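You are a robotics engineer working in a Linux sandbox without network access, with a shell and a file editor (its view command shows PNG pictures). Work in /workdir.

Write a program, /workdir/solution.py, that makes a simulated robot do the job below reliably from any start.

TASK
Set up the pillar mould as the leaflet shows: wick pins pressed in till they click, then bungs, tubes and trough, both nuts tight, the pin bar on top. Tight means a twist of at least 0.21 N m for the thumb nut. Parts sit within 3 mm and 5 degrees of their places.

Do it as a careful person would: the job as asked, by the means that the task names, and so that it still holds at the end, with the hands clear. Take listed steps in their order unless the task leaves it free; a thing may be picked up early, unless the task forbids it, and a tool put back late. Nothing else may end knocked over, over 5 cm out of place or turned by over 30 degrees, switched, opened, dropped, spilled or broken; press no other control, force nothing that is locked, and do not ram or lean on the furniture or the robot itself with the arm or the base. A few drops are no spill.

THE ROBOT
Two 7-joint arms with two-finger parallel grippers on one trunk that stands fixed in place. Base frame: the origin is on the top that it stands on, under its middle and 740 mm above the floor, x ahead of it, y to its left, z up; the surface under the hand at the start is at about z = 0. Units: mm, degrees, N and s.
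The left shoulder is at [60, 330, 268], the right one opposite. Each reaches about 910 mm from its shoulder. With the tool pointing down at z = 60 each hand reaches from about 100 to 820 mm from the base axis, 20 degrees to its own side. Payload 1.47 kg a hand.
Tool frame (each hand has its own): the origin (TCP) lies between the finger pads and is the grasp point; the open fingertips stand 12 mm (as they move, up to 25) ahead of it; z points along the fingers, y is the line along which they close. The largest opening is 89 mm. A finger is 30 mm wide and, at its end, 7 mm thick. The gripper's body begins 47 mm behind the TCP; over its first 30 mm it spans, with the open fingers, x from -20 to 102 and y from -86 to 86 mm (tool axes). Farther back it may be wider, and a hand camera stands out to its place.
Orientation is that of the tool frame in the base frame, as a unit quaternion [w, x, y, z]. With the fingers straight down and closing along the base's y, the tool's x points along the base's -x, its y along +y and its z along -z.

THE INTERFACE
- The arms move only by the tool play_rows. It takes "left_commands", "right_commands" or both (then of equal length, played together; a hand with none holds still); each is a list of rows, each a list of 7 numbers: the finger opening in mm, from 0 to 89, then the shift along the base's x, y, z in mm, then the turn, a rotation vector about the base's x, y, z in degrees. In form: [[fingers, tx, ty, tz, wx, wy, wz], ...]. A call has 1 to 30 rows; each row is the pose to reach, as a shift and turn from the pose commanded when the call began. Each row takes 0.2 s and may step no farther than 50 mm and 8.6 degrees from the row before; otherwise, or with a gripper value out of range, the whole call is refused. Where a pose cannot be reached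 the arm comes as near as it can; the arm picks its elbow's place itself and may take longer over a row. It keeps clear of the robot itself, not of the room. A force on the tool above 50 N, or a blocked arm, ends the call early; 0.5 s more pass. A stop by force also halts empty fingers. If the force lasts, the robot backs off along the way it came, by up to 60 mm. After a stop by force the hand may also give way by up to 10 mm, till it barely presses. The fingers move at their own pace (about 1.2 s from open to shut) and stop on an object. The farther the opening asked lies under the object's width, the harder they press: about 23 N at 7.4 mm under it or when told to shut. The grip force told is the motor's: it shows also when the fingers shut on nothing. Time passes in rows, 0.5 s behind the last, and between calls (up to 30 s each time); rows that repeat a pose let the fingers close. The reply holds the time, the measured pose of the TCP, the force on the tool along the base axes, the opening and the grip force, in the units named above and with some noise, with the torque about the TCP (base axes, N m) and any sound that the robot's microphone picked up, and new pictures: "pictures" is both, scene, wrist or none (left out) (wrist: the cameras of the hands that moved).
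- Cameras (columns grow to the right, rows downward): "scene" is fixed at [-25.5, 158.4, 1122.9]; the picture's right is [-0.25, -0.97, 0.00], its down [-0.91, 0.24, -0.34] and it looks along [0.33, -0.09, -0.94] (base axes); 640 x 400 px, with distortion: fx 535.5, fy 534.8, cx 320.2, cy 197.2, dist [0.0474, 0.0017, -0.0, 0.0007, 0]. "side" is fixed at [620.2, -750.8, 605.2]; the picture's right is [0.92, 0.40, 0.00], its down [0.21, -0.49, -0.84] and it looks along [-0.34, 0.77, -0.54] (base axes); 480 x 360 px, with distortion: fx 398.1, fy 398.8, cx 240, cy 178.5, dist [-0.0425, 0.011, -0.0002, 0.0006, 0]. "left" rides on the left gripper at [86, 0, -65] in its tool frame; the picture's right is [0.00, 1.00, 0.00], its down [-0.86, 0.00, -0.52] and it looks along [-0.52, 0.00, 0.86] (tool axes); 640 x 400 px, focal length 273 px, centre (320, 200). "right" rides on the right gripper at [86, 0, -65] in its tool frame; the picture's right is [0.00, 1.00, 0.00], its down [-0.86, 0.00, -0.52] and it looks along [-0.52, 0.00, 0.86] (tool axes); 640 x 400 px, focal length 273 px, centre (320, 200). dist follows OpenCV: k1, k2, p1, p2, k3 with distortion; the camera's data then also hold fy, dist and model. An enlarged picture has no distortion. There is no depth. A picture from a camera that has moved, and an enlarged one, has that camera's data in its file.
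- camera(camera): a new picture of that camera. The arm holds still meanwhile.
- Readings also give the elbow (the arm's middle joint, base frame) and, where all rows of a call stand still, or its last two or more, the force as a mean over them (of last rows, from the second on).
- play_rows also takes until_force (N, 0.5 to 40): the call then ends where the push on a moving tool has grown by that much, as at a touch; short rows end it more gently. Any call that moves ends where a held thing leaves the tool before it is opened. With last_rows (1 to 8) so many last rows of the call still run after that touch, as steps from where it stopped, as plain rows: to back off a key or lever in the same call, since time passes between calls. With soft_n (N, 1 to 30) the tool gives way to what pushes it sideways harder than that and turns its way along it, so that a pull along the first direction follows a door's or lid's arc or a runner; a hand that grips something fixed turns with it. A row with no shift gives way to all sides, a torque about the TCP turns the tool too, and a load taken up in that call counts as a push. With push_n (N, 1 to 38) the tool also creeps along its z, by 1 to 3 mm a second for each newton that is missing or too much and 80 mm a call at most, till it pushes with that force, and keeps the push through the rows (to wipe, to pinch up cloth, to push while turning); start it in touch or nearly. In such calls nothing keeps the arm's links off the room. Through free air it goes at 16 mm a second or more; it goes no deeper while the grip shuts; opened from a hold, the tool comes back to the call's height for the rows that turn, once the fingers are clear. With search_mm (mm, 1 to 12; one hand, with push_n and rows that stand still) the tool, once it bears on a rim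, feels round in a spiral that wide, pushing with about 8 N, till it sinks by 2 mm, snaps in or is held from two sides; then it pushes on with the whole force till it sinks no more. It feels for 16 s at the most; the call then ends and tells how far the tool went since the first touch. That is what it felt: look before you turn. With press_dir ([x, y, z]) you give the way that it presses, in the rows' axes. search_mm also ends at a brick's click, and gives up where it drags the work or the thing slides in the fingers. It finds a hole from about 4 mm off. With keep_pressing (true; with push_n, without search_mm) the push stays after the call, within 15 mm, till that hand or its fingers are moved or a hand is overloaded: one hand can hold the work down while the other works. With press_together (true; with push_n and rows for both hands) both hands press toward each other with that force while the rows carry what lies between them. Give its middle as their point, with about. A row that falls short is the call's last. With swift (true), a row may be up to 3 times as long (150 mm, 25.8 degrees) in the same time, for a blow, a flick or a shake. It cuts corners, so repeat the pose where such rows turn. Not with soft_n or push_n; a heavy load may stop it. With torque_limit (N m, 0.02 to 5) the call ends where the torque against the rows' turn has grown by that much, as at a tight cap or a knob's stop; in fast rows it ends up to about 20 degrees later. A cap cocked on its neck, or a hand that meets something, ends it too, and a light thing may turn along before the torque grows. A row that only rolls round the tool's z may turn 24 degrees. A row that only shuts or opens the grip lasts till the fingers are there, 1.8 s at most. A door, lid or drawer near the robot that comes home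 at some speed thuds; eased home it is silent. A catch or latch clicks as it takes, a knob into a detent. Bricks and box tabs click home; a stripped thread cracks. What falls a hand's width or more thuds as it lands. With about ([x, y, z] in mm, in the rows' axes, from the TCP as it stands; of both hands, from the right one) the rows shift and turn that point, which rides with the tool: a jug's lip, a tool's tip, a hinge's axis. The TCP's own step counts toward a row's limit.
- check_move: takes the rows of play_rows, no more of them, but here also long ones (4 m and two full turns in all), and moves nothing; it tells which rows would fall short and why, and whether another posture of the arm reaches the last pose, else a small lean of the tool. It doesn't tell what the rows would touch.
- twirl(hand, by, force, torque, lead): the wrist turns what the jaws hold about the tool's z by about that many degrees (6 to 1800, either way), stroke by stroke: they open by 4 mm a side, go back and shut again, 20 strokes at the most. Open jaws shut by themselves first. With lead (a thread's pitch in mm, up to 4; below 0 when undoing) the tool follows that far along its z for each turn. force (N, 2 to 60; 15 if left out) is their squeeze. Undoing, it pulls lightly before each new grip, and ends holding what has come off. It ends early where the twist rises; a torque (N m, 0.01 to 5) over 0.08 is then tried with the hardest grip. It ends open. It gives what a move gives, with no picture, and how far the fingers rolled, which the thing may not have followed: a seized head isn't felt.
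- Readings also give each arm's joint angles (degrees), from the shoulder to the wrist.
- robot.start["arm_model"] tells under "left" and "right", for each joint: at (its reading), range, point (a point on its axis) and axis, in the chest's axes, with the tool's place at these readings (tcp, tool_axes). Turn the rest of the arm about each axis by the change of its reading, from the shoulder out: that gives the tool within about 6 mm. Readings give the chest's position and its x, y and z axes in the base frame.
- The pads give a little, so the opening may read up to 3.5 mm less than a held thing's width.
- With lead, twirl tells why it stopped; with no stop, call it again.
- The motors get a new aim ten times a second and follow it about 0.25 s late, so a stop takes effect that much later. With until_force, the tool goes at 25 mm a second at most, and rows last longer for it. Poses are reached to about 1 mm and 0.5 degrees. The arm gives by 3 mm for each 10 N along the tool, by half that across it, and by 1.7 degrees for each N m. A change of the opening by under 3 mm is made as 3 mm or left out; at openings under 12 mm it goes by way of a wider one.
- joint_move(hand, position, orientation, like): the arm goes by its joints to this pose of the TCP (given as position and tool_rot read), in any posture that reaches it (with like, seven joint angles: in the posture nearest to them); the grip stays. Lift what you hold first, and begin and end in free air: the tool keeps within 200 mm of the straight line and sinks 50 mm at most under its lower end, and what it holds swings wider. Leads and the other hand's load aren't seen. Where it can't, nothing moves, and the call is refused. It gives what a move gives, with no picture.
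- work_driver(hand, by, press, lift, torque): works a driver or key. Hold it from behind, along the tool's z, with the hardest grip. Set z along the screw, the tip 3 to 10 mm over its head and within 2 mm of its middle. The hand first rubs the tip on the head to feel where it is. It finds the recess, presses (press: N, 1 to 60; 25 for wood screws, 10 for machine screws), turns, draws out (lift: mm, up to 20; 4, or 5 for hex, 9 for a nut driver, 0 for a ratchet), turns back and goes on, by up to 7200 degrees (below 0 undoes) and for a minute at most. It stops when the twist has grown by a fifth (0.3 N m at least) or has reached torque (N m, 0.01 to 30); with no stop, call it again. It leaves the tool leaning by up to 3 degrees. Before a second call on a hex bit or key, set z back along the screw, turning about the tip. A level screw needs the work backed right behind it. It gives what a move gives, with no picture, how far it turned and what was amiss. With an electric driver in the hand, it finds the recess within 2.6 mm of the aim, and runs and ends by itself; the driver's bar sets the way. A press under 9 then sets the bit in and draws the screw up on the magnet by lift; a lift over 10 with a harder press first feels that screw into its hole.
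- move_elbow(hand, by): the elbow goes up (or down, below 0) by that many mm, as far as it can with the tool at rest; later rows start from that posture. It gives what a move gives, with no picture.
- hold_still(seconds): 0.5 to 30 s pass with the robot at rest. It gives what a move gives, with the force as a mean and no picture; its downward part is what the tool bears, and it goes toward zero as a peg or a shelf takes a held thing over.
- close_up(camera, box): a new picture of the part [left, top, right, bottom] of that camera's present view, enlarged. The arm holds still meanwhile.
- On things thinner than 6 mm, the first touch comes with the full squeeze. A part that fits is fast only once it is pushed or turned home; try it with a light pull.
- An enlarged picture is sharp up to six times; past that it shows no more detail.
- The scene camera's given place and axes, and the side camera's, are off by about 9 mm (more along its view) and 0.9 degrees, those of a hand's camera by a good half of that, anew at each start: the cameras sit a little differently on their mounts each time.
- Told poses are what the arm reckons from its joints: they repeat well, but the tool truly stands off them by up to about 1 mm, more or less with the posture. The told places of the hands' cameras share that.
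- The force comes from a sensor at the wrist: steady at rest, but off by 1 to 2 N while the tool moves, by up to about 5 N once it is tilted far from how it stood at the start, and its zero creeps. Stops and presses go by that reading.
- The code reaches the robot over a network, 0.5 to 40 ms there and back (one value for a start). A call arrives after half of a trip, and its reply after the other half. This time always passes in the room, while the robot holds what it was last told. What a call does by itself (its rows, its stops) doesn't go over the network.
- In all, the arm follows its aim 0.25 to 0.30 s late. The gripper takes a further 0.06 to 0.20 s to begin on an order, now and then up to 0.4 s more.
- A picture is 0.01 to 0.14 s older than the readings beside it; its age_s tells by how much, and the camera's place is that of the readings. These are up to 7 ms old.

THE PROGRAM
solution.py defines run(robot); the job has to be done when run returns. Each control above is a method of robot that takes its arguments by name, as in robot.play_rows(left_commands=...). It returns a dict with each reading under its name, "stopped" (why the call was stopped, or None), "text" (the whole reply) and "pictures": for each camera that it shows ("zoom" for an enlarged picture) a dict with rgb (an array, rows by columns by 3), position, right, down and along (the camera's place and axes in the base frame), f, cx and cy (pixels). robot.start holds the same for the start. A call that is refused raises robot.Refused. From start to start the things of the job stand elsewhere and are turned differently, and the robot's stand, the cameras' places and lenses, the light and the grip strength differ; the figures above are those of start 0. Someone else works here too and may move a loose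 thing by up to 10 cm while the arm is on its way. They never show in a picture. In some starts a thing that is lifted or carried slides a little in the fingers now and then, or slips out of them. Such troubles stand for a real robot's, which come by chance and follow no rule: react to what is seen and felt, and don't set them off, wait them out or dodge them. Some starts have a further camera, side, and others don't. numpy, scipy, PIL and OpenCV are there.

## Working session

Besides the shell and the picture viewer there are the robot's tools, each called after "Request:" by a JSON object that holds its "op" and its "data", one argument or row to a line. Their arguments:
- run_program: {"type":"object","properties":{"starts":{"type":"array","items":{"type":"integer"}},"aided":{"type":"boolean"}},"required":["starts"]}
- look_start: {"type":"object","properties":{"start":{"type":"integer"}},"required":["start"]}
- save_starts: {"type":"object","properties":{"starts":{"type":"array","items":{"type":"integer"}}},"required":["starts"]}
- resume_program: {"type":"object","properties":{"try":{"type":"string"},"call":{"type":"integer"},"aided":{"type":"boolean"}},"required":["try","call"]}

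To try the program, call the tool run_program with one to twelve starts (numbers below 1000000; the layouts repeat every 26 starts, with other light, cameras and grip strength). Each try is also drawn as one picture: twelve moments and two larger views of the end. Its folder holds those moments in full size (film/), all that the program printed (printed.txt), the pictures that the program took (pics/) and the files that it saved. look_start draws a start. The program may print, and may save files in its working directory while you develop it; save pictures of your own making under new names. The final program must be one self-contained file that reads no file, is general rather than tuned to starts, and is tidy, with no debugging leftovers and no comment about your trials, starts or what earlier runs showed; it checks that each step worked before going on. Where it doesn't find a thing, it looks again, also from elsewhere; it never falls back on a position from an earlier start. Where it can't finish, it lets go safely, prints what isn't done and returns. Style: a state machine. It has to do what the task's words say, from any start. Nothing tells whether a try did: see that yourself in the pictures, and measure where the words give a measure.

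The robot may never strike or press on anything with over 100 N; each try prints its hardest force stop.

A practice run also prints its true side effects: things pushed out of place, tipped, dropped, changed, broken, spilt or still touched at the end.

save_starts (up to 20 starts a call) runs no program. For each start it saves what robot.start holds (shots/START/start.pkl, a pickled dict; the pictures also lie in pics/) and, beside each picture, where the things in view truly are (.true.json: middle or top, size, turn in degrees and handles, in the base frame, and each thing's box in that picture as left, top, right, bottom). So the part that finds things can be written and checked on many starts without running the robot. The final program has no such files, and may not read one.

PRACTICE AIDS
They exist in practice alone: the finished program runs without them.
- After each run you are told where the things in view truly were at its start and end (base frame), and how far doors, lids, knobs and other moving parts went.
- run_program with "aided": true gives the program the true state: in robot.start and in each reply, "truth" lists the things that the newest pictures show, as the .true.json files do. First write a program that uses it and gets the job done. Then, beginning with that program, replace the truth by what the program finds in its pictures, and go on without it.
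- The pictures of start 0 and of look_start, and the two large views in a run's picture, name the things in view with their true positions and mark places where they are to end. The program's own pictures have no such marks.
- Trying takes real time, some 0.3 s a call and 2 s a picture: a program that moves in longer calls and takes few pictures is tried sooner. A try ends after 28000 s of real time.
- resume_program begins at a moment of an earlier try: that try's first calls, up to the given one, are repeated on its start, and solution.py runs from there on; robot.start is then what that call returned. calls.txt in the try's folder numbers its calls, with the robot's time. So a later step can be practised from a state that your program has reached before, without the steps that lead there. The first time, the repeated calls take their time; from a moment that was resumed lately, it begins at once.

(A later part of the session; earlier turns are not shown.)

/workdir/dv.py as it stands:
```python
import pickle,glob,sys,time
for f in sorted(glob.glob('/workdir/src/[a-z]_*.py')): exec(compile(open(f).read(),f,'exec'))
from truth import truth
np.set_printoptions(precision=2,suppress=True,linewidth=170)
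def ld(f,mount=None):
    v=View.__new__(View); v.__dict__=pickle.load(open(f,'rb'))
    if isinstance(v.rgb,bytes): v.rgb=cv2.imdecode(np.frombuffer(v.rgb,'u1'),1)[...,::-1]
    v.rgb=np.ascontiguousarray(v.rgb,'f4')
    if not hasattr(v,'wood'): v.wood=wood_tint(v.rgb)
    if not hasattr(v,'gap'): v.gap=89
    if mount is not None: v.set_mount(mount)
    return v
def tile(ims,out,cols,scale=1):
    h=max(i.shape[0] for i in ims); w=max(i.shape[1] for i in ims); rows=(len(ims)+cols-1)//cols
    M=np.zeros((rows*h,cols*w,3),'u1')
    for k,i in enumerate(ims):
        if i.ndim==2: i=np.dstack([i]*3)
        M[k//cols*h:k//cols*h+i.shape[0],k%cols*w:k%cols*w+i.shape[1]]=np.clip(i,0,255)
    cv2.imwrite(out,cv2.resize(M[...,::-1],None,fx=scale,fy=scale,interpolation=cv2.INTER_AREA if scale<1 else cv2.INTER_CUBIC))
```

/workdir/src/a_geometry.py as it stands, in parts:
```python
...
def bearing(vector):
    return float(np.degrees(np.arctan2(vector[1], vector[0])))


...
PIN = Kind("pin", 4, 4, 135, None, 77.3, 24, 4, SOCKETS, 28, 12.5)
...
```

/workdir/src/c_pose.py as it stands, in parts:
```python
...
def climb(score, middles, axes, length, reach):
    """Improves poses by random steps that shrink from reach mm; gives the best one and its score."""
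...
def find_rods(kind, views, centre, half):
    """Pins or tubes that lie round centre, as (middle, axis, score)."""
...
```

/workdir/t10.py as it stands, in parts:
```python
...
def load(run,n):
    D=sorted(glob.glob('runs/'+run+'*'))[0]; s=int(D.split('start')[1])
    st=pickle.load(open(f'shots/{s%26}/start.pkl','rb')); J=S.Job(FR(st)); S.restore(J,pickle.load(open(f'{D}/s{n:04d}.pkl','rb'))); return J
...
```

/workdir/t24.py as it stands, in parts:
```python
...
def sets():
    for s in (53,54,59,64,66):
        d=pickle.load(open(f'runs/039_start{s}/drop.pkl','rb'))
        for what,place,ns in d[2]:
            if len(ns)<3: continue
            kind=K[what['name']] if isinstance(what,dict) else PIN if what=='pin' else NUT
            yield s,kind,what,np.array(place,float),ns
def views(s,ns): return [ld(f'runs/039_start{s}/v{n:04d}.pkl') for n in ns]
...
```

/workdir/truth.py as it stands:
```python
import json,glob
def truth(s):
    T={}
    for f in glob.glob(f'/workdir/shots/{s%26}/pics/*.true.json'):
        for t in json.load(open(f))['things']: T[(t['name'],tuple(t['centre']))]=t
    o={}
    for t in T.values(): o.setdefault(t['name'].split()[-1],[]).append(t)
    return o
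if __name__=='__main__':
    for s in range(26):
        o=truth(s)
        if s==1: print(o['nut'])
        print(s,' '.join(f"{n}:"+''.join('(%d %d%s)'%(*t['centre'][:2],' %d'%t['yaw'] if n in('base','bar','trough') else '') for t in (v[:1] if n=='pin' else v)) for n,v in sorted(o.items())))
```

```bash
cd /workdir && sed -n 330,600p src/f_job.py; cat dbg2.py until.txt; cat t28.py
```

```text
        shown, empty = self.room.block if kind is PIN else thing, False
        if hand.feel(over, tool):
            pose = self.gauge(shown, shown.kind.marks, thing.centre, 11 if shown.kind.long else 8)
            if pose:
                self.shift(shown, pose)
                if kind.long:
                    tool = attitude(plan.yaw + wrap(thing.yaw - plan.yaw, 180), plan.lean)
                high, over, grip = grasp_path(thing, tool)
                if hand.feel(over, tool) and hand.feel(grip, tool, 3, 3):
                    hand.grip(max(kind.gap - 14, 0))
                    if abs(hand.gap - kind.gap) < 2.8:
                        return self.lift
                    empty = True
                    hand.grip(kind.opening)
        hindered = "out of reach" in hand.text or "was blocked" in hand.text
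        hand.move(at(hand.aim, max(hand.aim[2], over[2])))
        hand.move(high)
        if hindered:
            return self.refuse()
        return self.doubt(thing) if empty or kind is not PIN else self.choose

    def lift(self):
        hand, thing = self.hand, self.plan.thing
        pose = Pose(thing.centre - hand.tool[:, 1] * ((thing.centre - hand.place) @ hand.tool[:, 1]), thing.yaw)
        pose = self.kind.marks and self.gauge(pose, self.kind.marks, pose.centre, 3) or pose
        self.hold = Pose(hand.tool.T @ (pose.centre - hand.place), pose.yaw - yaw_of(hand.tool))
        self.room.loose.remove(thing)
        hand.loaded = True
        high, over, _ = grasp_path(thing, hand.aim_tool)
        hand.move(over, step=10)
        hand.move(high)
        return self.set_down if self.plan.spot else self.carry

    def take_up(self):
        """Grips a fallen thing where it lies, and lifts it."""
        plan, hand, thing = self.plan, self.hand, self.plan.thing
        tool, high = attitude(plan.yaw, plan.lean), at(plan.grip, CARRY_HEIGHT)
        if not (self.travel(hand, high, tool) and hand.reaches([plan.grip], tool)):
            return self.refuse()
        hand.grip(plan.opening)
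        known = min((other for other in self.room.loose if other.kind is thing.kind), key=lambda other: apart(other.middle(), thing.middle()))
        if hand.feel(plan.grip + 35 * UP, tool):
            if thing.kind is PIN:
                self.ends = [hand.look(thing.point(z=z), 14) for z in (0, 135)]  # DEBUG
            hand.feel(plan.grip, tool, 3, 2)
        if hand.place[2] < plan.grip[2] + 2.5:
            hand.grip(max(thing.kind.gap - 14, 0))
            if hand.gap > hand.opening + 2.5:
                self.hold = Pose(hand.tool.T @ (thing.centre - hand.place) * [1, 0, 1])
                self.room.loose.remove(known)
                hand.loaded = True
                hand.move(hand.aim + 30 * UP, step=10)
                hand.move(high)
                return self.stand if plan.spot else self.carry
            hand.grip(plan.opening)
        hand.move(at(hand.aim, CARRY_HEIGHT))
        self.refuse()
        return self.doubt(known)

    def stand(self):
        """Lowers the thing that was taken up till it meets the table, lets it settle, and goes to see how it stands."""
        plan, hand = self.plan, self.hand
        tool = attitude(plan.end_yaw, plan.end_lean)
        self.travel(hand, at(plan.drop, CARRY_HEIGHT), tool)
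        if hand.feel(at(hand.aim, plan.drop[2] + 25)):
            hand.feel(at(hand.aim, plan.drop[2] - 8), force=2.5, step=2)
        hand.grip(plan.opening + 6)
        hand.move(hand.aim + 40 * UP, step=10)
        hand.move(at(hand.aim, CARRY_HEIGHT))
        return self.lose(self.kind, plan.spot.centre)

    def held(self):
        """Where the thing in the hand is."""
        return Pose(self.hand.place + self.hand.tool @ self.hold.centre, yaw_of(self.hand.tool) + self.hold.yaw)

    def has_slid(self):
        """Whether the held thing's marks show that it has moved in the fingers."""
        pose = self.held()
        if self.kind is PIN:
            self.hand.look(pose.centre, 30)  # DEBUG
            return False
        seen = self.gauge(pose, self.kind.marks, pose.centre, 6)
        return not seen or apart(seen.centre, pose.centre) > 1.3 or abs(wrap(seen.yaw - pose.yaw)) > 0.6

    def set_down(self):
        """Stands the held thing on the table: on the spot that was planned, or else where it came from."""
        plan, hand = self.plan, self.hand
        for spot, yaw in ((plan.spot, plan.end_yaw), (plan.thing, plan.yaw))[not plan.spot:]:
            tool = attitude(yaw, plan.lean)
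            high, over, grip = grasp_path(spot, tool)
            if self.travel(hand, high, tool) and hand.reaches([over, grip], tool):
                if hand.feel(over + 20 * UP):
                    hand.feel(at(over, (spot.centre - tool @ self.hold.centre)[2] - 4), force=3, step=2)
                if hand.touched and self.held().centre[2] < spot.centre[2] + 26:
                    self.room.loose.append(Thing(at(self.held().centre, 0), self.held().yaw, self.kind))
                    hand.grip(self.kind.opening)
                    hand.move(at(hand.aim, hand.aim[2] + over[2] - grip[2]))
                    hand.move(high)
                    return self.choose
                hand.move(high)
            self.planner.refused.append((hand, plan.lean, spot.centre, yaw))
        raise Stuck(f"the {self.kind.name} cannot be set down")

    def over_slot(self, foot):
        """The pose of the tool that holds the part over its place with its foot at this height."""
        yaw = self.plan.end_yaw
        if self.kind.long:
            yaw += wrap(self.target.yaw - self.hold.yaw - yaw, 180)
        tool = attitude(yaw, self.plan.end_lean)
        return at(self.target.centre, foot) - tool @ self.hold.centre, tool

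    def carry(self):
        """Takes the part over its place, and measures that place afresh."""
        hand, kind, base = self.hand, self.kind, self.room.base
        self.target = self.room.seated(kind, self.slot, 0.0)
        place, tool = self.over_slot(kind.above)
        aside = (20 + 2 * kind.width) * heading(wrap(base.yaw + 90, 180)) * kind.long
        if not self.travel(hand, at(place + aside, CARRY_HEIGHT), tool):
            raise Stuck("the mould is out of reach")
        if not kind.long:
            hand.feel(at(place, max(place[2], 190)), tool)
        if self.has_slid():
            return self.set_down
        self.check_base()
        self.target = self.room.seated(kind, self.slot, 0.0)
        return self.feed

    def feed(self):
        """Lowers the part into its place, feeling round for it where it meets an edge."""
        hand, kind = self.hand, self.kind
        through, bottom, force = FEEDS[kind]
        self.sounds.clear()
        if kind.long:
            place, level = self.over_slot(kind.above)
            hand.move(at(place, hand.aim[2]), level)
        for number, (along, across, yaw) in enumerate(LONG_NUDGES if kind.long else NUDGES):
            place, level = self.over_slot(kind.above)
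            top, tool = Pose(place, yaw_of(level)).point(along, 0, across), turn([0, 0, yaw]) @ level
            hand.move(at(top, hand.aim[2]), tool)
            if hand.feel(top, tool):
                hand.move(top, tool)
                if kind is not TUBE or hand.feel(top - (kind.above - bottom - 26) * UP, tool, force):
                    hand.feel(top - (kind.above - bottom) * UP, tool, force, 2 if kind is not BUNG else 3)
                if self.held().centre[2] < through:
                    return {PIN: self.press, NUT: self.tighten}.get(kind, self.let_go)
            early = hand.aim[2] > top[2] - 2
            hand.move(at(hand.aim, max(top[2], hand.aim[2] + 14 * early)), step=15)
            if kind is PIN and (early or number % 6 == 1):
                self.sound_out_pin()
            elif kind is not PIN and self.has_slid():
                break
        if kind is PIN:
            raise Stuck("the pin does not go in")
        hand.move(at(hand.aim, CARRY_HEIGHT))
        return self.set_down

    def sound_out_pin(self):
        """Finds how far the held pin stands out of the fingers by touching the base with it."""
        hand = self.hand
        start = hand.aim
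        beside = start + 20 * heading(self.room.base.yaw + 90)
        hand.feel(beside + 8 * UP)
        if not hand.feel(beside - (self.held().centre[2] + 4) * UP, force=3, step=2.5):
            self.hold.centre = self.hold.centre + hand.tool.T @ UP * (BASE.height - self.held().centre[2])
        hand.move(at(beside, self.over_slot(PIN.above)[0][2]))

    def press(self):
        """Presses the pin home till it clicks, rocking it about its foot where it stands askew."""
        hand, foot = self.hand, at(self.target.centre, PIN.seat)
        tool = self.over_slot(PIN.seat)[1]
        hand.loaded = False
        for force, *angles in PRESSES:
            rock = turn(np.array(angles) @ heading(yaw_of(tool) + np.array([0, 90])))
            hand.push(foot - rock @ tool @ self.hold.centre, rock @ tool, force)
            if self.last_click() == "snap":
                break
        else:
            self.sounds.append("pop")
        return self.let_go

    def tighten(self):
        hand = self.hand
        hand.grip(NUT.opening - 4)
        hand.move(at(hand.aim, 159))
        for _ in range(12):
            hand.twirl(by=720, force=15, torque=0.3, lead=1.5)
            if "rose to the torque" in hand.text:
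                return self.let_go
            hand.move(at(hand.aim, max(hand.aim[2], 153.5)))
        raise Stuck("the nut does not tighten")

    def let_go(self):
        hand, kind = self.hand, self.kind
        if hand.opening < kind.gap + 8:
            hand.grip(kind.opening)
        self.room.fitted.add((kind, self.slot))
        hand.move(at(hand.aim, max(hand.aim[2] + 20, 190)), step=20)
        if self.last_click() == "pop" or self.sounds.count("pop") > self.sounds.count("snap"):
            self.sprung |= {self.slot} if self.slot in SOCKETS and not kind.long else set(SOCKETS)
        seat = self.room.seated(kind, self.slot)
        marks = replace(FLANGES, places=MIDDLE, z=FLANGES.z - BUNG.seat) if kind is BUNG else kind.marks
        marks = replace(marks, shade=dark) if kind is TROUGH else marks
        seen = seat if kind is PIN else self.gauge(seat, marks, seat.centre, 8)
        hand.move(at(hand.aim, CARRY_HEIGHT))
        if seen and apart(seen.centre, seat.centre) < 4 or kind is NUT:
            return self.choose
        self.room.fitted.remove((kind, self.slot))
        return self.lose(kind, seat.centre)

    def reseat(self):
        """Takes hold of a pin that may have sprung out, tries it with a light pull, and presses it home if it gives."""
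        self.kind, self.slot = PIN, self.sprung.pop()
        self.count(f"pressing the pin at {self.slot:+.0f} home", 6)
        pin = self.target = self.room.seated(PIN, self.slot)
        plan = self.plan = self.planner.on_mould(pin)
        hand, tool = plan.hand, attitude(plan.yaw)
        self.hand = hand
        tops = [kind.seat + kind.height + 4 for kind, slot in self.room.fitted if kind.long or kind is TUBE]
        grip = at(pin.centre, max(PIN.seat + PIN.tip, *tops, 0) + finger_reach(PIN.gap))
        self.travel(hand, at(grip, CARRY_HEIGHT), tool)
        hand.grip(PIN.opening)
        hand.feel(at(grip, 185))
        hand.feel(grip, force=3, step=3)
        self.sounds.clear()
        hand.grip(0)
        self.hold = Pose(hand.tool.T @ (pin.centre - hand.place))
        if hand.gap < PIN.gap / 2:
            self.room.fitted.remove((PIN, self.slot))
            hand.grip(PIN.opening)
            return self.lose(PIN, pin.centre)
        if hand.feel(hand.aim + 3 * UP, force=2.5, step=0.5) or self.last_click() == "pop":
            return self.press
        hand.move(grip)
        return self.let_go

    def recover(self):
        """After a slip: checks whether the thing has dropped into its place or back into its hole, or else looks for it."""
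        hand, kind, origin, place = self.hand, self.kind, self.plan.thing, self.held().centre
        print(f"The {kind.name} slipped out of the fingers.")
        hand.grip(kind.opening)
        if kind is not NUT and not self.plan.spot and apart(place, self.room.base.point(self.slot)) < 10:
            self.sounds.append("pop" if kind is PIN else "")
            return self.let_go
        hand.move(at(hand.aim, CARRY_HEIGHT))
        if kind is PIN and not isinstance(origin, Fallen) and apart(place, origin.centre) < 10:
            self.room.loose.append(origin)
            return self.choose
        return self.lose(kind, place)


def run(robot):
    Job(robot).run()


# ======== debugging harness (not part of the final program)
import pickle as _p, time as _t, traceback as _tb
def log(*a):
    with open('spy.txt','a') as f, np.printoptions(precision=1,suppress=True,linewidth=200): print('   #',*a,file=f)
class Spy:
    def __init__(s,r): s._r=r; s.start=r.start; s.Refused=r.Refused; s.n=0; s.t0=_t.time()
    def __getattr__(s,name):
        f=getattr(s._r,name)
        def g(**k):
            s.n+=1
            try: r=f(**k)
            except Exception as e:
                open('spy.txt','a').write(f'{s.n} {name} REFUSED {e}\n'); raise
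            h='left' if 'left_commands' in k or 'left' in (k.get('hand'),k.get('camera')) else 'right'
            extra=[l[:260].replace('the force on the tool changed by as much as was asked; the commanded pose now lies on the row\'s line, as far along as the tool got','TOUCH') for l in r['text'].split('\n') if not l.startswith(('left_','right_','chest','clock','left joints','right joints','head pan','hardest press','stops so far','taken','every row')) and 'of its own' not in l]
            opts=''.join(f' {a[:5]}={b}' for a,b in k.items() if not a.endswith('commands') and a not in('hand','camera','box','position','orientation','like'))
            s_=f"{s.n} {name[:6]} {h[0]}{opts}"
            if h+'_position' in r and name not in('camera','close_up','check_move'): s_+=f" t{r['clock']} {r[h+'_position']} F{r[h+'_force']} T{r[h+'_wrist_torque']} g{r[h+'_finger_gap']} J{[round(x) for x in r[h+'_joint angles']]}"
            if r.get('truth') and name in('camera','close_up'): _p.dump(r['truth'],open(f't{s.n:04d}.pkl','wb'))
            open('spy.txt','a').write(s_+(f' {extra}' if extra else '')+'\n')
            return r
        return g
_look=Hand.look
def _look2(self,*a,**k):
    v=_look(self,*a,**k); d=dict(v.__dict__); d['rgb']=cv2.imencode('.jpg',v.rgb[...,::-1].astype('u1'),[1,96,cv2.IMWRITE_JPEG_SAMPLING_FACTOR,0x111111])[1].tobytes()
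    v.n=self.robot.n; _p.dump(d,open(f'v{v.n:04d}.pkl','wb')); return v
Hand.look=_look2
def _fmt(p): return None if p is None else f'({p.centre[0]:.1f} {p.centre[1]:.1f} {p.centre[2]:.0f} {p.yaw:.1f})'
_fm=find_marks
def find_marks(view,pose,marks,slack):
    f=_fm(view,pose,marks,slack)
    _p.dump((pose.centre,pose.yaw,(marks.places,marks.z,marks.radius,marks.shade.__name__),slack),open(f'm{view.n:04d}.pkl','wb'))
    log('marks',view.n,f'r{marks.radius}',' '.join('%d:%.1f,%.1f'%(a,*(c-pose.point(a))[:2]) for a,c in f) or 'NONE'); return f
_se=search
def search(kind,views,*a):
    t=_t.time(); f=_se(kind,views,*a); log('search',kind.name,views[0].n,' '.join(_fmt(p) for p in f[:7]) or 'NONE'); return f
_lo=locate
def locate(kind,views,centre,half):
    f=_lo(kind,views,centre,half); log('NOTE' if half<100 or not f else '','locate',kind.name,[v.n for v in views],' '.join('%.0f,%.0f,%.0f/%.0f'%(*t.middle(),t.tilt() if isinstance(t,Fallen) else 0) for t in f[:3]) or 'NONE'); return f
def _trace(name):
    f=getattr(Job,name)
    def g(self,*a,**k):
        r=f(self,*a,**k); P=self.plan
        if name=='choose' and r and P: log('PLAN',P.thing.kind.name,self.slot,P.hand.name,_fmt(P.thing),'lean',P.lean,'yaw %.0f %.0f room %.1f'%(P.yaw,P.end_yaw,P.room),'spot',_fmt(P.spot),'real %.0f'%(_t.time()-self.robot.t0),type(P).__name__,'end %.0f'%P.end_lean)
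        if name=='lift': log('hold',self.hold.centre,'%.2f'%self.hold.yaw)
        if name=='has_slid' and r: log('NOTE slid')
        if name=='reseat': log('NOTE reseat',self.slot,r.__name__)
        if name=='sound_out_pin': log('NOTE out %.1f'%np.linalg.norm(self.hold.centre))
        if name=='calibrate': log('mount',a[0].mount,_fmt(self.room.base),self.room.edge)
        if name in STATES:
            log('>',name,'->',getattr(r,'__name__',r))
            _p.dump(self.snapshot(getattr(r,'__name__',None)),open(f's{self.robot.n:04d}.pkl','wb'))
        return r
    g.__name__=name; setattr(Job,name,g)
STATES=[n for n in 'survey choose approach grasp lift set_down slide carry feed press tighten let_go check inspect look_again recover reseat hunt take_up stand rake'.split() if hasattr(Job,n)]
for _n in STATES+['has_slid','press_tip','sound_out_pin','calibrate']:
    if hasattr(Job,_n): _trace(_n)
def _snap(self,state):
    R=self.room; T=lambda t: None if t is None else (t.centre,t.yaw,t.kind.name if hasattr(t,'kind') else None,getattr(t,'axis',None))
    return dict(state=state,base=T(R.base),block=T(R.block),leaflet=T(R.leaflet),edge=R.edge,loose=[T(t) for t in R.loose],fitted=[(k.name,s) for k,s in R.fitted],
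                hands=[(h.mount,h.wood,h.opening,h in self.parked) for h in self.hands])
Job.snapshot=_snap
def restore(job,d):
    K={k.name:k for k in (BASE,BLOCK,LEAFLET)+ORDER}; R=job.room
    T=lambda t: None if t is None else Fallen(t[0],t[1],K[t[2]],t[3]) if len(t)>3 and t[3] is not None else Thing(t[0],t[1],K.get(t[2],LEAFLET))
    R.base,R.block,R.leaflet,R.edge=T(d['base']),T(d['block']),T(d['leaflet']),d['edge']; R.loose=[T(t) for t in d['loose']]; R.fitted={(K[k],s) for k,s in d['fitted']}
    for h,(m,w,o,p) in zip(job.hands,d['hands']):
        h.mount,h.wood,h.opening=m,w,o
        if p: job.parked.add(h)
def run(robot):
    job=Job(Spy(robot))
    if RESUME:
        restore(job,_p.loads(RESUME)); job.survey=lambda: job.choose
    job.run(); log('END real %.0f'%(_t.time()-job.robot.t0))

_follow=Hand.follow
def _follow2(self,reply,place,tool,straight=True):
    way=place-self.aim; r=_follow(self,reply,place,tool,straight)
    if r: open('miss.txt','a').write(' '.join('%.2f'%x for x in (self.robot.n,self.side,straight,*way,*(self.place-place),*place))+'\n')
    return r
Hand.follow=_follow2
def until(job,cond,state=None):
    state=state or job.choose
    while state and not (state==job.choose and cond()):
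        try: state=state()
        except Slipped: state=job.recover
# locate all fallen things in the 039 runs, then plan their rescue
from t24 import *
import os
class FR:
    def __init__(s,st): s.start=st
def room_of(s):
    d=pickle.load(open(f'runs/039_start{s}/drop.pkl','rb')); st=pickle.load(open(f'shots/{s%26}/start.pkl','rb')); J=Job(FR(st)); R=J.room; sn=d[3]
    KK={k.name:k for k in (BASE,BLOCK,LEAFLET)+ORDER}; T=lambda t: Thing(t[0],t[1],KK.get(t[2],LEAFLET))
    R.base,R.block,R.leaflet,R.edge=T(sn['base']),T(sn['block']),T(sn['leaflet']),sn['edge']; R.loose=[T(t) for t in sn['loose']]
    return J,sn
if __name__=='__main__':
    if not os.path.exists('fallen.pkl'):
        out={}
        for s,kind,what,place,ns in sets():
            if isinstance(what,str) and what!='nutc': continue
            th=[t for t in locate(kind,views(s,ns),place,45) if apart(t.middle(),place)<12]
            print(s,kind.name,[(t.middle().round(1),isinstance(t,Fallen) and round(t.tilt())) for t in th[:1]],flush=True)
            out.setdefault(s,[]).extend((kind.name,t.centre,t.yaw,getattr(t,'axis',None)) for t in th[:1])
        pickle.dump(out,open('fallen.pkl','wb'))
    KK={k.name:k for k in ORDER}
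    for s,L in pickle.load(open('fallen.pkl','rb')).items():
        J,sn=room_of(s); R=J.room
        F=[Thing(c,y,KK[k]) if a is None else Fallen(c,y,KK[k],a) for k,c,y,a in L]; R.loose+=F; P=Rescuer(R,[])
        for th in F:
            if not isinstance(th,Fallen): continue
            t=time.time(); p=P.rescue(th,0.0)
            print(s,th.kind.name,th.middle().round(),'tilt %.0f yaw %.0f:'%(th.tilt(),th.yaw),p and '%s lean %.0f->%.0f yaw %.0f->%.0f room %.1f open %d low %.1f spot %s'%(p.hand.name,p.lean,p.end_lean,p.yaw,p.end_yaw,p.room,p.opening,p.grip[2]-hand_depths(attitude(p.yaw,p.lean),p.opening)[0],p.spot and p.spot.centre[:2].round()),'%.1fs'%(time.time()-t),flush=True)
```

```bash
cd /workdir && cat t24.py t27.py; cat brief.sh show.sh vv.py; nproc; ls runs | tail -20; python3 -c "
import pickle,numpy as np
np.set_printoptions(precision=1,suppress=True)
for s,L in pickle.load(open('fallen.pkl','rb')).items():
    for k,c,y,a in L: print(s,k,c,round(y),a if a is None else (a*100).round())
"
```

```text
from dv import *
PIN.__dict__; K={'mould tube':TUBE,'bung':BUNG,'wick pin':PIN}
def sets():
    for s in (53,54,59,64,66):
        d=pickle.load(open(f'runs/039_start{s}/drop.pkl','rb'))
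        for what,place,ns in d[2]:
            if len(ns)<3: continue
            kind=K[what['name']] if isinstance(what,dict) else PIN if what=='pin' else NUT
            yield s,kind,what,np.array(place,float),ns
def views(s,ns): return [ld(f'runs/039_start{s}/v{n:04d}.pkl') for n in ns]
def draw(v,kind,found):
    im=np.ascontiguousarray(255*(v.rgb/255)**0.8,'u1')
    for m,a,sc in found:
        u=unit(np.cross(a,[0.3,0.1,1])); w=np.cross(a,u)
        for z,r in np.array(RIMS[kind])-[kind.height/2,0]:
            P=v.project(m+z*a+r*heading(np.arange(0,361,15.))[:,:2]@np.array([u,w])); cv2.polylines(im,[(P*8).astype('i4')],False,(0,255,255),1,cv2.LINE_AA,3)
        p=v.project(m); cv2.putText(im,'%.2f'%sc,(int(p[0]),int(p[1])),0,0.5,(0,0,255),1)
    return im
if __name__=='__main__':
    want=sys.argv[1]; ims=[]
    for s,kind,what,place,ns in sets():
        if kind.name!=want: continue
        V=views(s,ns); t=time.time()
        if kind in BORES: F=find_lumps(kind,V,place,45 if what!='nut' else 130)
        else: F=find_rods(kind,V,place,60 if what!='pin' else 110)
        F.sort(key=lambda f:-f[2]); G=[]
        for f in F:
            if all(np.linalg.norm(f[0]-g[0])>20 or kind is PIN and abs(f[1]@g[1])<.98 for g in G): G.append(f)
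        print(s,ns[0],(what['centre'],what['tilt']) if isinstance(what,dict) else what,'%.1fs'%(time.time()-t))
        for m,a,sc in G[:4]: print('      ',m.round(1),'tilt %.0f yaw %.0f  %.2f'%(np.degrees(np.arccos(a[2])),bearing(a),sc))
        ims.append(draw(V[0],kind,G[:4]))
    tile(ims,'m.png',4,0.6)
from t24 import *
poses=pickle.load(open('pinposes.pkl','rb'))
for s,kind,what,place,ns in sets():
    if kind is not PIN or what=='pin': continue
    V=views(s,ns); m,a=poses[s,ns[0]]
    m,a,val=climb(partial(rod_score,PIN,V),np.tile(m,(4,1)),np.tile(a,(4,1)),135,2.5)
    p=np.array([[pointedness(v,m+w*67.5*a,w*a) for v in V] for w in (-1,1)])
    print(s,ns[0],what['centre'],m.round(1),'%.1f %.2f'%(np.degrees(np.arccos(a[2])),val),p[0],p[1],'%.2f'%(p[0]-p[1]).sum())
#!/bin/bash
# brief.sh run : one line per plan
for D in "$@"; do echo "== $D"; python3 - $D <<'F'
import sys,re,glob
D=glob.glob('runs/'+sys.argv[1])[0]; out=[]; cur=''; n=0
for l in open(D+'/spy.txt'):
    m=re.match(r'(\d+) (\w+)',l)
    if m:
        n=m.group(1); z=re.search(r't[\d.]+ \[[^,]*, [^,]*, ([^\]]*)\]',l)
        if 'TOUCH' in l: cur+=f' T{z.group(1)}'
        if 'left the tool' in l: pass
        if 'push_=' in l: cur+=' p' if not cur.endswith('p') else 'p'
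        if 'twirl' in l: cur+=f' w{float(z.group(1)):.0f}'+('!' if 'rose to' in l else '')
        h=re.search(r'heard: ([^\']*)',l)
        if h: cur+=' '+h.group(1).upper()+'@'+n
        for k,t in (('REFUSED','REFUSED'),('out of reach','SHORT'),('fall short','chk-short'),('passed its limit','OVERLOAD'),('was blocked','BLOCKED'),('left the','LEFT')):
            if k in l: cur+=f' {t}@{n}'
    elif '# PLAN' in l:
        out.append(cur); p=l.split(); cur=f"{n}: {p[2]} {float(p[3]):.0f} {p[4][0]} ({float(p[5][1:]):.0f} {float(p[6]):.0f})"+(f" lean{float(p[10]):.0f}" if float(p[10]) else '')+(' RELAY' if p[17]!='None' else '')
    elif '# marks' in l and 'NONE' in l: cur+=f' nomark@{l.split()[2]}'
    elif '# search' in l and 'NONE' in l: cur+=f' no-{l.split()[2]}@{l.split()[3]}'
    elif '# slid' in l and 'None' not in l:
        v=[float(x) for x in re.findall(r'-?\d+\.\d*(?:e-?\d+)?',l)]
        if max(map(abs,v[:2]))>0.6 or abs(v[-1])>0.3: cur+=' slid(%.1f,%.1f,%.1f)@%s'%(v[0],v[1],v[-1],n)
    elif '# >' in l and re.search(r'(approach|grasp|check\w*|carry|lift) -> (choose|look_again|recover|\w*lost\w*)',l): cur+=' ['+l.split('> ',1)[1].strip().replace(' ','')+']'
    elif '# NOTE' in l: cur+=' {'+l.split('NOTE')[1].strip()+'}'
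    elif '# END' in l: cur+=' '+l.strip()[2:]
out.append(cur); print('\n'.join(o for o in out if o))
F
done
#!/bin/bash
# show.sh from to [width]; env D=run dir
D=${D:-$(ls -d runs/* | tail -1)}
sed -E "s/.head pan, tilt: \[[^]]*\].,? ?//; s/ \[\]$//" $D/spy.txt | sed 's/T\[[^]]*\]//; s/J\[[^]]*\]//; s/play_r //; s/stopped in row//; s/([a-z]* hand)//; s/until=/u/; s/, / /g' | awk -v a=${1:-0} -v b=${2:-99999} '$1!="#"{n=$1} n>=a && n<=b' | grep -v -E '^[0-9]+ (close_|camera|check_) [lr]$' | cut -c1-${3:-150}
# vv.py run n n n ... -> m.png : views with the marks expected (green) and found (magenta)
from dv import *
import os
D=sorted(glob.glob('runs/'+sys.argv[1]+'*'))[0]; ims=[]
args=sys.argv[2:]; sc=1; cols=2
for a in list(args):
    if a.startswith('s='): sc=float(a[2:]); args.remove(a)
    if a.startswith('c='): cols=int(a[2:]); args.remove(a)
for a in args:
    d=D
    if ':' in a: d=sorted(glob.glob('runs/'+a.split(':')[0]+'*'))[0]; a=a.split(':')[1]
    n=int(a); v=ld(f'{d}/v{n:04d}.pkl'); im=np.ascontiguousarray(255*(v.rgb/255)**0.8,'u1')
    if os.path.exists(f'{d}/m{n:04d}.pkl'):
        c,y,(pl,z,r,sh),sl=pickle.load(open(f'{d}/m{n:04d}.pkl','rb')); P=Pose(c,y); M=Marks(pl,z,r,globals()[sh])
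        for al in pl:
            for p in v.project(P.point(al,z)+r*heading(np.arange(0,360,45.))): cv2.circle(im,tuple(int(x) for x in np.clip(p,-99,999)),1,(0,255,0),-1)
        for al,cc in find_marks(v,P,M,sl):
            for p in v.project(cc+r*heading(np.arange(22,360,45.))): cv2.circle(im,tuple(int(x) for x in p),1,(255,0,255),-1)
    cv2.putText(im,a,(5,20),0,0.7,(255,255,0),2); ims.append(im)
tile(ims,'m.png',cols,sc)
2
036_start44
037_start55
037_start57
037_start58
037_start60
037_start62
038_start28
038_start30
038_start32
038_start37
038_start39
038_start41
038_start47
038_start51
039_start53
039_start54
039_start59
039_start62
039_start64
039_start66
53 tube [ 368.8 -336.    18.9] 34 [83. 56. -1.]
53 bung [ 454.8 -294.1   17.1] 27 [ 85.  44. -28.]
53 tube [ 274.7 -413.8   17.3] 79 [18. 98.  1.]
53 bung [374.9 145.4  16.6] 169 [-93.  17. -33.]
53 nut [ 411.8 -201.8    0. ] 0 None
53 nut [ 368.4 -155.7   12. ] 0 None
54 tube [ 502.2 -204.5   16.2] 101 [-20.  98.   1.]
54 tube [200.9  81.3  15.9] 102 [-21.  98.   1.]
54 bung [361.1 559.   17.5] 6 [ 96.   9. -25.]
54 pin [363.6 141.4  14.3] 101 [-20.  98.  -1.]
54 pin [360.6 244.   14.9] 106 [-27.  96.  -2.]
54 nut [ 404.7 -126.5   24.4] 56 [   0.    1. -100.]
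54 nut [ 44.1 -62.2  14.5] 116 [-44.  90.  -5.]
59 tube [ 228.3 -474.2   16.8] 32 [85. 53.  2.]
59 bung [345.8 538.9  10.5] -132 [-66. -73.  17.]
59 tube [ 391.6 -162.5   23.5] 80 [17. 98. -7.]
59 bung [396.7 149.8  19.2] 79 [   0.    2. -100.]
59 tube [ 419.1 -400.7   16.9] 115 [-42.  91.  -1.]
59 pin [279.   50.8   3.8] 70 [34. 94. -2.]
59 pin [276.8 -96.5   2. ] 89 [  3. 100.   0.]
59 pin [314.6 -57.5  11.8] 94 [ -7. 100.   1.]
59 nut [348.3 -98.7  19.6] 150 [-81.  47.  35.]
59 nut [ 414.2 -168.7   25.2] 113 [  -1.    1. -100.]
64 tube [ 240.1 -113.    34.4] 35 [82. 57. -5.]
64 tube [ 387.8 -216.7   28.7] 125 [-57.  82.   2.]
64 pin [361.2 113.9  23.3] 100 [-17.  97. -15.]
64 pin [298.7 176.7   2.8] 78 [21. 98. -1.]
64 nut [ 289.2 -296.9    0. ] 0 None
64 nut [ 424.2 -297.1    0. ] 0 None
66 tube [ 345.7 -171.4   17.4] 167 [-98.  22.  -2.]
66 bung [513.9 731.5  21.1] 17 [ 38.  12. -92.]
66 bung [382.2 110.2  17.4] -29 [ 82. -45. -35.]
66 tube [ 414.4 -296.6   16.1] -18 [ 95. -30.   1.]
66 pin [271.5 400.7   1.7] 67 [39. 92.  0.]
66 pin [306.5  37.7  12. ] 83 [12. 99.  9.]
66 nut [ 319.4 -194.6    0. ] 0 None
66 nut [ 445.4 -271.1   23.4] 100 [  -0.    1. -100.]
```

```bash
cd /workdir && cat dv.py && cat > t30.py <<'E'
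from t24 import *
poses=pickle.load(open('pinposes.pkl','rb'))
for s,kind,what,place,ns in sets():
    if kind is not PIN or what=='pin': continue
    V=views(s,ns); m,a=poses[s,ns[0]]
    m,a,val=climb(partial(rod_score,PIN,V),np.tile(m,(4,1)),np.tile(a,(4,1)),135,2.5)
    t=time.time(); F=sorted(find_rods(PIN,V,m,45),key=lambda f:-f[2])
    print(s,ns[0],m.round(1),'%.1f %.2f'%(np.degrees(np.arccos(a[2])),val),'|',' '.join('%.1f:%.2f'%(np.linalg.norm(f[0]-m),f[2]) for f in F[:6]),'%.1fs'%(time.time()-t),flush=True)
E
timeout 500 python3 t30.py
```

```text
import pickle,glob,sys,time
for f in sorted(glob.glob('/workdir/src/[a-z]_*.py')): exec(compile(open(f).read(),f,'exec'))
from truth import truth
np.set_printoptions(precision=2,suppress=True,linewidth=170)
def ld(f,mount=None):
    v=View.__new__(View); v.__dict__=pickle.load(open(f,'rb'))
    if isinstance(v.rgb,bytes): v.rgb=cv2.imdecode(np.frombuffer(v.rgb,'u1'),1)[...,::-1]
    v.rgb=np.ascontiguousarray(v.rgb,'f4')
    if not hasattr(v,'wood'): v.wood=wood_tint(v.rgb)
    if not hasattr(v,'gap'): v.gap=89
    if mount is not None: v.set_mount(mount)
    return v
def tile(ims,out,cols,scale=1):
    h=max(i.shape[0] for i in ims); w=max(i.shape[1] for i in ims); rows=(len(ims)+cols-1)//cols
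    M=np.zeros((rows*h,cols*w,3),'u1')
    for k,i in enumerate(ims):
        if i.ndim==2: i=np.dstack([i]*3)
        M[k//cols*h:k//cols*h+i.shape[0],k%cols*w:k%cols*w+i.shape[1]]=np.clip(i,0,255)
    cv2.imwrite(out,cv2.resize(M[...,::-1],None,fx=scale,fy=scale,interpolation=cv2.INTER_AREA if scale<1 else cv2.INTER_CUBIC))
53 327 [302.5 -55.3  16.9] 87.7 0.90 | 0.1:0.90 0.1:0.90 0.1:0.90 13.9:0.84 14.1:0.84 14.0:0.84 11.0s
54 325 [293.8 359.9   2.6] 89.9 0.85 | 0.9:0.86 1.1:0.86 0.1:0.85 70.3:0.82 70.2:0.82 70.2:0.82 9.3s
54 334 [350.2 207.6  13.7] 90.6 0.87 | 0.1:0.87 0.1:0.87 0.1:0.87 80.7:0.72 80.5:0.72 163.6:0.62 10.1s
54 343 [341.6 309.3  12.5] 89.2 0.76 | 70.6:0.80 70.4:0.80 1.7:0.77 0.1:0.76 64.7:0.68 79.1:0.61 9.9s
59 362 [301.8 114.7   2.8] 90.5 0.90 | 0.6:0.90 0.4:0.90 0.4:0.90 128.9:0.59 129.4:0.55 147.0:0.54 10.6s
59 373 [278.4 -29.1   2.1] 89.9 1.03 | 0.2:1.03 51.1:0.89 51.1:0.89 8.4:0.88 8.5:0.88 148.5:0.57 7.9s
59 384 [309.7   9.8  12.2] 89.7 0.85 | 51.5:0.92 51.9:0.92 0.0:0.85 0.1:0.85 91.8:0.64 167.2:0.60 6.7s
64 296 [352.7 256.5   6.2] 91.7 1.00 | 0.2:1.00 0.1:1.00 0.1:1.00 42.0:0.84 42.9:0.84 42.9:0.84 6.8s
64 305 [350.  179.6  13.1] 98.4 0.78 | 76.6:0.85 76.6:0.85 74.5:0.84 74.5:0.84 74.6:0.84 0.3:0.78 6.6s
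64 314 [313.  242.7   2.2] 90.5 0.84 | 41.4:0.90 41.2:0.90 41.3:0.90 0.2:0.84 0.2:0.84 0.1:0.84 7.0s
66 349 [298.3 463.2   2.1] 89.9 0.81 | 0.2:0.81 0.3:0.81 0.1:0.81 76.9:0.31 178.1:0.24 191.2:0.22 6.9s
66 358 [309.3 265.2  11.1] 98.2 0.80 | 0.1:0.80 0.2:0.80 0.1:0.80 155.6:0.64 154.4:0.51 111.8:0.49 11.1s
66 367 [314.5 104.4  17.8] 84.9 0.92 | 0.0:0.92 0.1:0.92 0.1:0.92 103.5:0.57 115.9:0.56 116.0:0.56 9.9s
```

```bash
cd /workdir && cat > t31.py <<'E'
from t24 import *
poses=pickle.load(open('pinposes.pkl','rb')); out=pickle.load(open('fallen.pkl','rb'))
out={s:[t for t in L if t[0]!='pin'] for s,L in out.items()}
for s,kind,what,place,ns in sets():
    if kind is not PIN or what=='pin': continue
    V=views(s,ns); m,a=poses[s,ns[0]]
    m,a,val=climb(partial(rod_score,PIN,V),np.tile(m,(4,1)),np.tile(a,(4,1)),135,2.5)
    out[s].append(('pin',m-67.5*a,bearing(a),a)); print(s,what)
pickle.dump(out,open('fallen.pkl','wb'))
snaps={}
for s,L in out.items():
    sn=pickle.load(open(f'runs/039_start{s}/drop.pkl','rb'))[3]
    sn['loose']=list(sn['loose'])+[(c,y,k,a) for k,c,y,a in L]
    clock=float([l for l in open(f'runs/039_start{s}/calls.txt')][-1].split()[1].strip('s:,')) if 0 else None
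    snaps[s]=sn; print(s,sn['base'],sn['fitted'],[(t[2],t[0].round()) for t in sn['loose']])
pickle.dump(snaps,open('messy.pkl','wb'))
E
timeout 500 python3 t31.py; tail -n 2 runs/039_start{53,54,59,64,66}/calls.txt; cat last_exp.txt
```

```text
53 {'name': 'wick pin', 'centre': [304.0, -55.0, 17.0], 'size': [4.0, 4.0, 135.0], 'yaw': 9.0, 'tilt': 93, 'foot_top_z': [11.0, 23.0]}
54 {'name': 'wick pin', 'centre': [294.0, 360.0, 2.0], 'size': [4.0, 4.0, 135.0], 'yaw': 2.0, 'tilt': 90, 'foot_top_z': [-1.0, 4.0]}
54 {'name': 'wick pin', 'centre': [351.0, 206.0, 14.0], 'size': [4.0, 4.0, 135.0], 'yaw': 11.0, 'tilt': 90, 'foot_top_z': [11.0, 16.0]}
54 {'name': 'wick pin', 'centre': [343.0, 308.0, 14.0], 'size': [4.0, 4.0, 135.0], 'yaw': 16.0, 'tilt': 90, 'foot_top_z': [11.0, 17.0]}
59 {'name': 'wick pin', 'centre': [302.0, 116.0, 2.0], 'size': [4.0, 4.0, 135.0], 'yaw': 161.0, 'tilt': 90, 'foot_top_z': [-1.0, 4.0]}
59 {'name': 'wick pin', 'centre': [280.0, -30.0, 2.0], 'size': [4.0, 4.0, 135.0], 'yaw': -1.0, 'tilt': 90, 'foot_top_z': [-1.0, 5.0]}
59 {'name': 'wick pin', 'centre': [310.0, 9.0, 14.0], 'size': [4.0, 4.0, 135.0], 'yaw': -175.0, 'tilt': 90, 'foot_top_z': [11.0, 16.0]}
64 {'name': 'wick pin', 'centre': [352.0, 257.0, 4.0], 'size': [4.0, 4.0, 135.0], 'yaw': 116.0, 'tilt': 92, 'foot_top_z': [-1.0, 9.0]}
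64 {'name': 'wick pin', 'centre': [350.0, 181.0, 13.0], 'size': [4.0, 4.0, 135.0], 'yaw': 34.0, 'tilt': 81, 'foot_top_z': [-1.0, 26.0]}
64 {'name': 'wick pin', 'centre': [313.0, 243.0, 2.0], 'size': [4.0, 4.0, 135.0], 'yaw': 167.0, 'tilt': 90, 'foot_top_z': [-1.0, 4.0]}
66 {'name': 'wick pin', 'centre': [299.0, 462.0, 2.0], 'size': [4.0, 4.0, 135.0], 'yaw': 157.0, 'tilt': 90, 'foot_top_z': [0.0, 4.0]}
66 {'name': 'wick pin', 'centre': [310.0, 266.0, 11.0], 'size': [4.0, 4.0, 135.0], 'yaw': 136.0, 'tilt': 82, 'foot_top_z': [-1.0, 23.0]}
66 {'name': 'wick pin', 'centre': [315.0, 105.0, 19.0], 'size': [4.0, 4.0, 135.0], 'yaw': -7.0, 'tilt': 95, 'foot_top_z': [12.0, 26.0]}
53 (array([ 337.01, -126.13,    0.  ]), np.float64(91.83687462515148), 'base') [] [('trough', array([ 216., -100.,    0.])), ('bar', array([444., -91.,   0.])), ('pin', array([131.,  69.,   6.])), ('pin', array([141., 149.,   6.])), ('pin', array([152., 228.,   6.])), ('tube', array([ 117., -154.,    0.])), ('tube', array([ 220., -348.,    0.])), ('tube', array([ 408., -354.,    0.])), ('bung', array([466., 247.,   0.])), ('bung', array([155., -76.,   0.])), ('bung', array([344., 146.,   0.])), ('tube', array([ 369., -336.,   19.])), ('bung', array([ 455., -294.,   17.])), ('tube', array([ 275., -414.,   17.])), ('bung', array([375., 145.,  17.])), ('nut', array([ 412., -202.,    0.])), ('nut', array([ 368., -156.,   12.])), ('pin', array([ 317., -121.,   14.]))]
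54 (array([362.66, 228.72,   0.  ]), np.float64(92.84158001722209), 'base') [] [('trough', array([156.,  78.,   0.])), ('bar', array([459., 177.,   0.])), ('pin', array([259., 405.,   6.])), ('pin', array([262., 445.,   6.])), ('tube', array([ 231., -156.,    0.])), ('tube', array([338., -72.,   0.])), ('tube', array([ 291., -186.,    0.])), ('bung', array([396., 584.,   0.])), ('bung', array([ 97., 473.,   0.])), ('bung', array([506., 600.,   0.])), ('bung', array([133., 546.,   0.])), ('tube', array([ 502., -204.,   16.])), ('tube', array([201.,  81.,  16.])), ('bung', array([361., 559.,  18.])), ('nut', array([ 405., -126.,   24.])), ('nut', array([ 44., -62.,  15.])), ('pin', array([296., 292.,   3.])), ('pin', array([364., 141.,  14.])), ('pin', array([360., 244.,  12.]))]
59 (array([ 335.76, -107.85,    0.  ]), np.float64(90.1302734853409), 'base') [] [('trough', array([132., -67.,   0.])), ('bar', array([435., -61.,   0.])), ('pin', array([261., 108.,   6.])), ('pin', array([264., 148.,   6.])), ('tube', array([ 232., -318.,    0.])), ('tube', array([ 316., -403.,    0.])), ('tube', array([ 441., -253.,    0.])), ('bung', array([134., 174.,   0.])), ('bung', array([458., 210.,   0.])), ('bung', array([404., 115.,   0.])), ('tube', array([ 228., -474.,   17.])), ('bung', array([346., 539.,  10.])), ('tube', array([ 392., -163.,   23.])), ('bung', array([397., 150.,  19.])), ('tube', array([ 419., -401.,   17.])), ('nut', array([348., -99.,  20.])), ('nut', array([ 414., -169.,   25.])), ('pin', array([279.,  51.,   3.])), ('pin', array([277., -97.,   2.])), ('pin', array([315., -57.,  12.]))]
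64 (array([323.86,  -8.03,   0.  ]), np.float64(89.69852842606736), 'base') [] [('trough', array([222.,  18.,   0.])), ('bar', array([426., -99.,   0.])), ('pin', array([276., 259.,   6.])), ('pin', array([264., 297.,   6.])), ('tube', array([111., -72.,   0.])), ('tube', array([ 332., -387.,    0.])), ('tube', array([ 165., -250.,    0.])), ('bung', array([448., 434.,   0.])), ('bung', array([400., 371.,   0.])), ('bung', array([76., 70.,  0.])), ('nut', array([ 290., -297.,    0.])), ('nut', array([ 424., -298.,    0.])), ('tube', array([ 240., -113.,   34.])), ('tube', array([ 388., -217.,   29.])), ('nut', array([ 289., -297.,    0.])), ('nut', array([ 424., -297.,    0.])), ('pin', array([293., 225.,   8.])), ('pin', array([361., 114.,  23.])), ('pin', array([299., 177.,   3.]))]
66 (array([326.87,  69.36,   0.  ]), np.float64(91.55163773840843), 'base') [] [('trough', array([234., 100.,   0.])), ('bar', array([435.,  79.,   0.])), ('pin', array([327., 380.,   6.])), ('pin', array([334., 419.,   6.])), ('tube', array([441., -98.,   0.])), ('tube', array([ 434., -186.,    0.])), ('tube', array([134.,  40.,   0.])), ('bung', array([443., 466.,   0.])), ('bung', array([194., 372.,   0.])), ('bung', array([166., 285.,   0.])), ('tube', array([ 346., -171.,   17.])), ('bung', array([514., 732.,  21.])), ('bung', array([382., 110.,  17.])), ('tube', array([ 414., -297.,   16.])), ('nut', array([ 319., -195.,    0.])), ('nut', array([ 445., -271.,   23.])), ('pin', array([272., 401.,   2.])), ('pin', array([281., 204.,  21.])), ('pin', array([306.,  38.,  12.]))]
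==> runs/039_start53/calls.txt <==
352 525.3 s joint_move
353 526.3 s hold_still

==> runs/039_start54/calls.txt <==
372 552.3 s joint_move
373 553.3 s hold_still

==> runs/039_start59/calls.txt <==
411 604.0 s joint_move
412 605.1 s hold_still

==> runs/039_start64/calls.txt <==
341 499.0 s joint_move
342 500.0 s hold_still

==> runs/039_start66/calls.txt <==
394 581.7 s joint_move
395 582.7 s hold_still
def exp(job):
    R=job.room; rng=np.random.default_rng(int(job.robot.start['left_position'][0]*10)); until(job,lambda:True,job.survey)
    P=job.planner; done=[]; listed=[np.array(t['centre']) for t in job.robot.start['truth'] if t['name']=='wick pin']
    def truth():
        T={}
        for t in job.robot.camera(camera='scene')['truth']: T[t['name'],tuple(t['centre'])]=t
        return T
    rec=[]
    for kind in (PIN,PIN,PIN,NUT,BUNG,TUBE,NUT,BUNG,TUBE):
        plan=None; slot=kind.slots[rng.integers(len(kind.slots))]
        for th in [t for t in R.loose if t.kind is kind and (kind is not PIN or not listed or min(apart(t.centre,c) for c in listed)<15)]:
            plan=P.direct(th,slot) or (kind is NUT and P.relay(th,slot,2))
            if plan: break
        if not plan: continue
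        job.plan,job.hand,job.kind,job.slot=plan,plan.hand,kind,slot; h=job.hand
        try:
            s=job.approach
            while s in (job.approach,job.grasp,job.lift): s=s()
            if s not in (job.carry,job.set_down): continue
            h.loaded=False
            tgt=at(R.base.point(job.slot),285); a=R.staging(h,h.aim,h.aim_tool); h.move(a); way=(tgt-h.aim)*rng.uniform(0.05,0.8)
            n=max(3,int(np.linalg.norm(way)/40)+1); rows=[[h.opening if k<n-1 else 60.0,*map(float,way*k/n),0,0,0] for k in range(1,n+1)]+[[60.0,*map(float,way),0,0,0]]*3
            h.opening=60.0; h.read(job.robot.play_rows(**{h.name+'_commands':rows})); h.aim=h.place; h.aim_tool=h.tool
            log('NOTE drop',kind.name,h.place)
        except Slipped: log('NOTE real slip',kind.name,h.place)
        place=at(h.place,0); h.grip(89); h.move(at(h.aim,285))
        if kind in (PIN,NUT):
            vs=job.view_round(place,150); rec.append((kind.name,place,[v.n for v in vs]))
    views=[]
    for hand in job.hands:
        job.travel(hand,*R.outlook(hand,70)); views+=job.look_round(hand,(70,28,-15,-42,-75))
    T={}
    for v in views:
        for t in _p.load(open(f't{v.n:04d}.pkl','rb')): T[t['name'],tuple(t['centre'])]=t
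    for t in T.values():
        if t.get('tilt',0)>8 and t['centre'][2]>-5:
            c=np.array(t['centre'],float)+rng.uniform(-10,10,3)*[1,1,0]
            vs=job.view_round(at(c,10),{'bung':55,'mould tube':90}.get(t['name'],100)); rec.append((t,c,[v.n for v in vs])); log('NOTE fallen',t,rec[-1][2])
    for p in search(NUT,views,np.array([300.,R.edge-625,0]),(380,640),0.4)[:2]:
        vs=job.view_round(at(p.centre,10),55); rec.append(('nutc',p.centre,[v.n for v in vs]))
    job.park(job.left); job.park(job.right)
    _p.dump(([v.n for v in views],list(T.values()),rec,job.snapshot('x')),open('drop.pkl','wb'))
```

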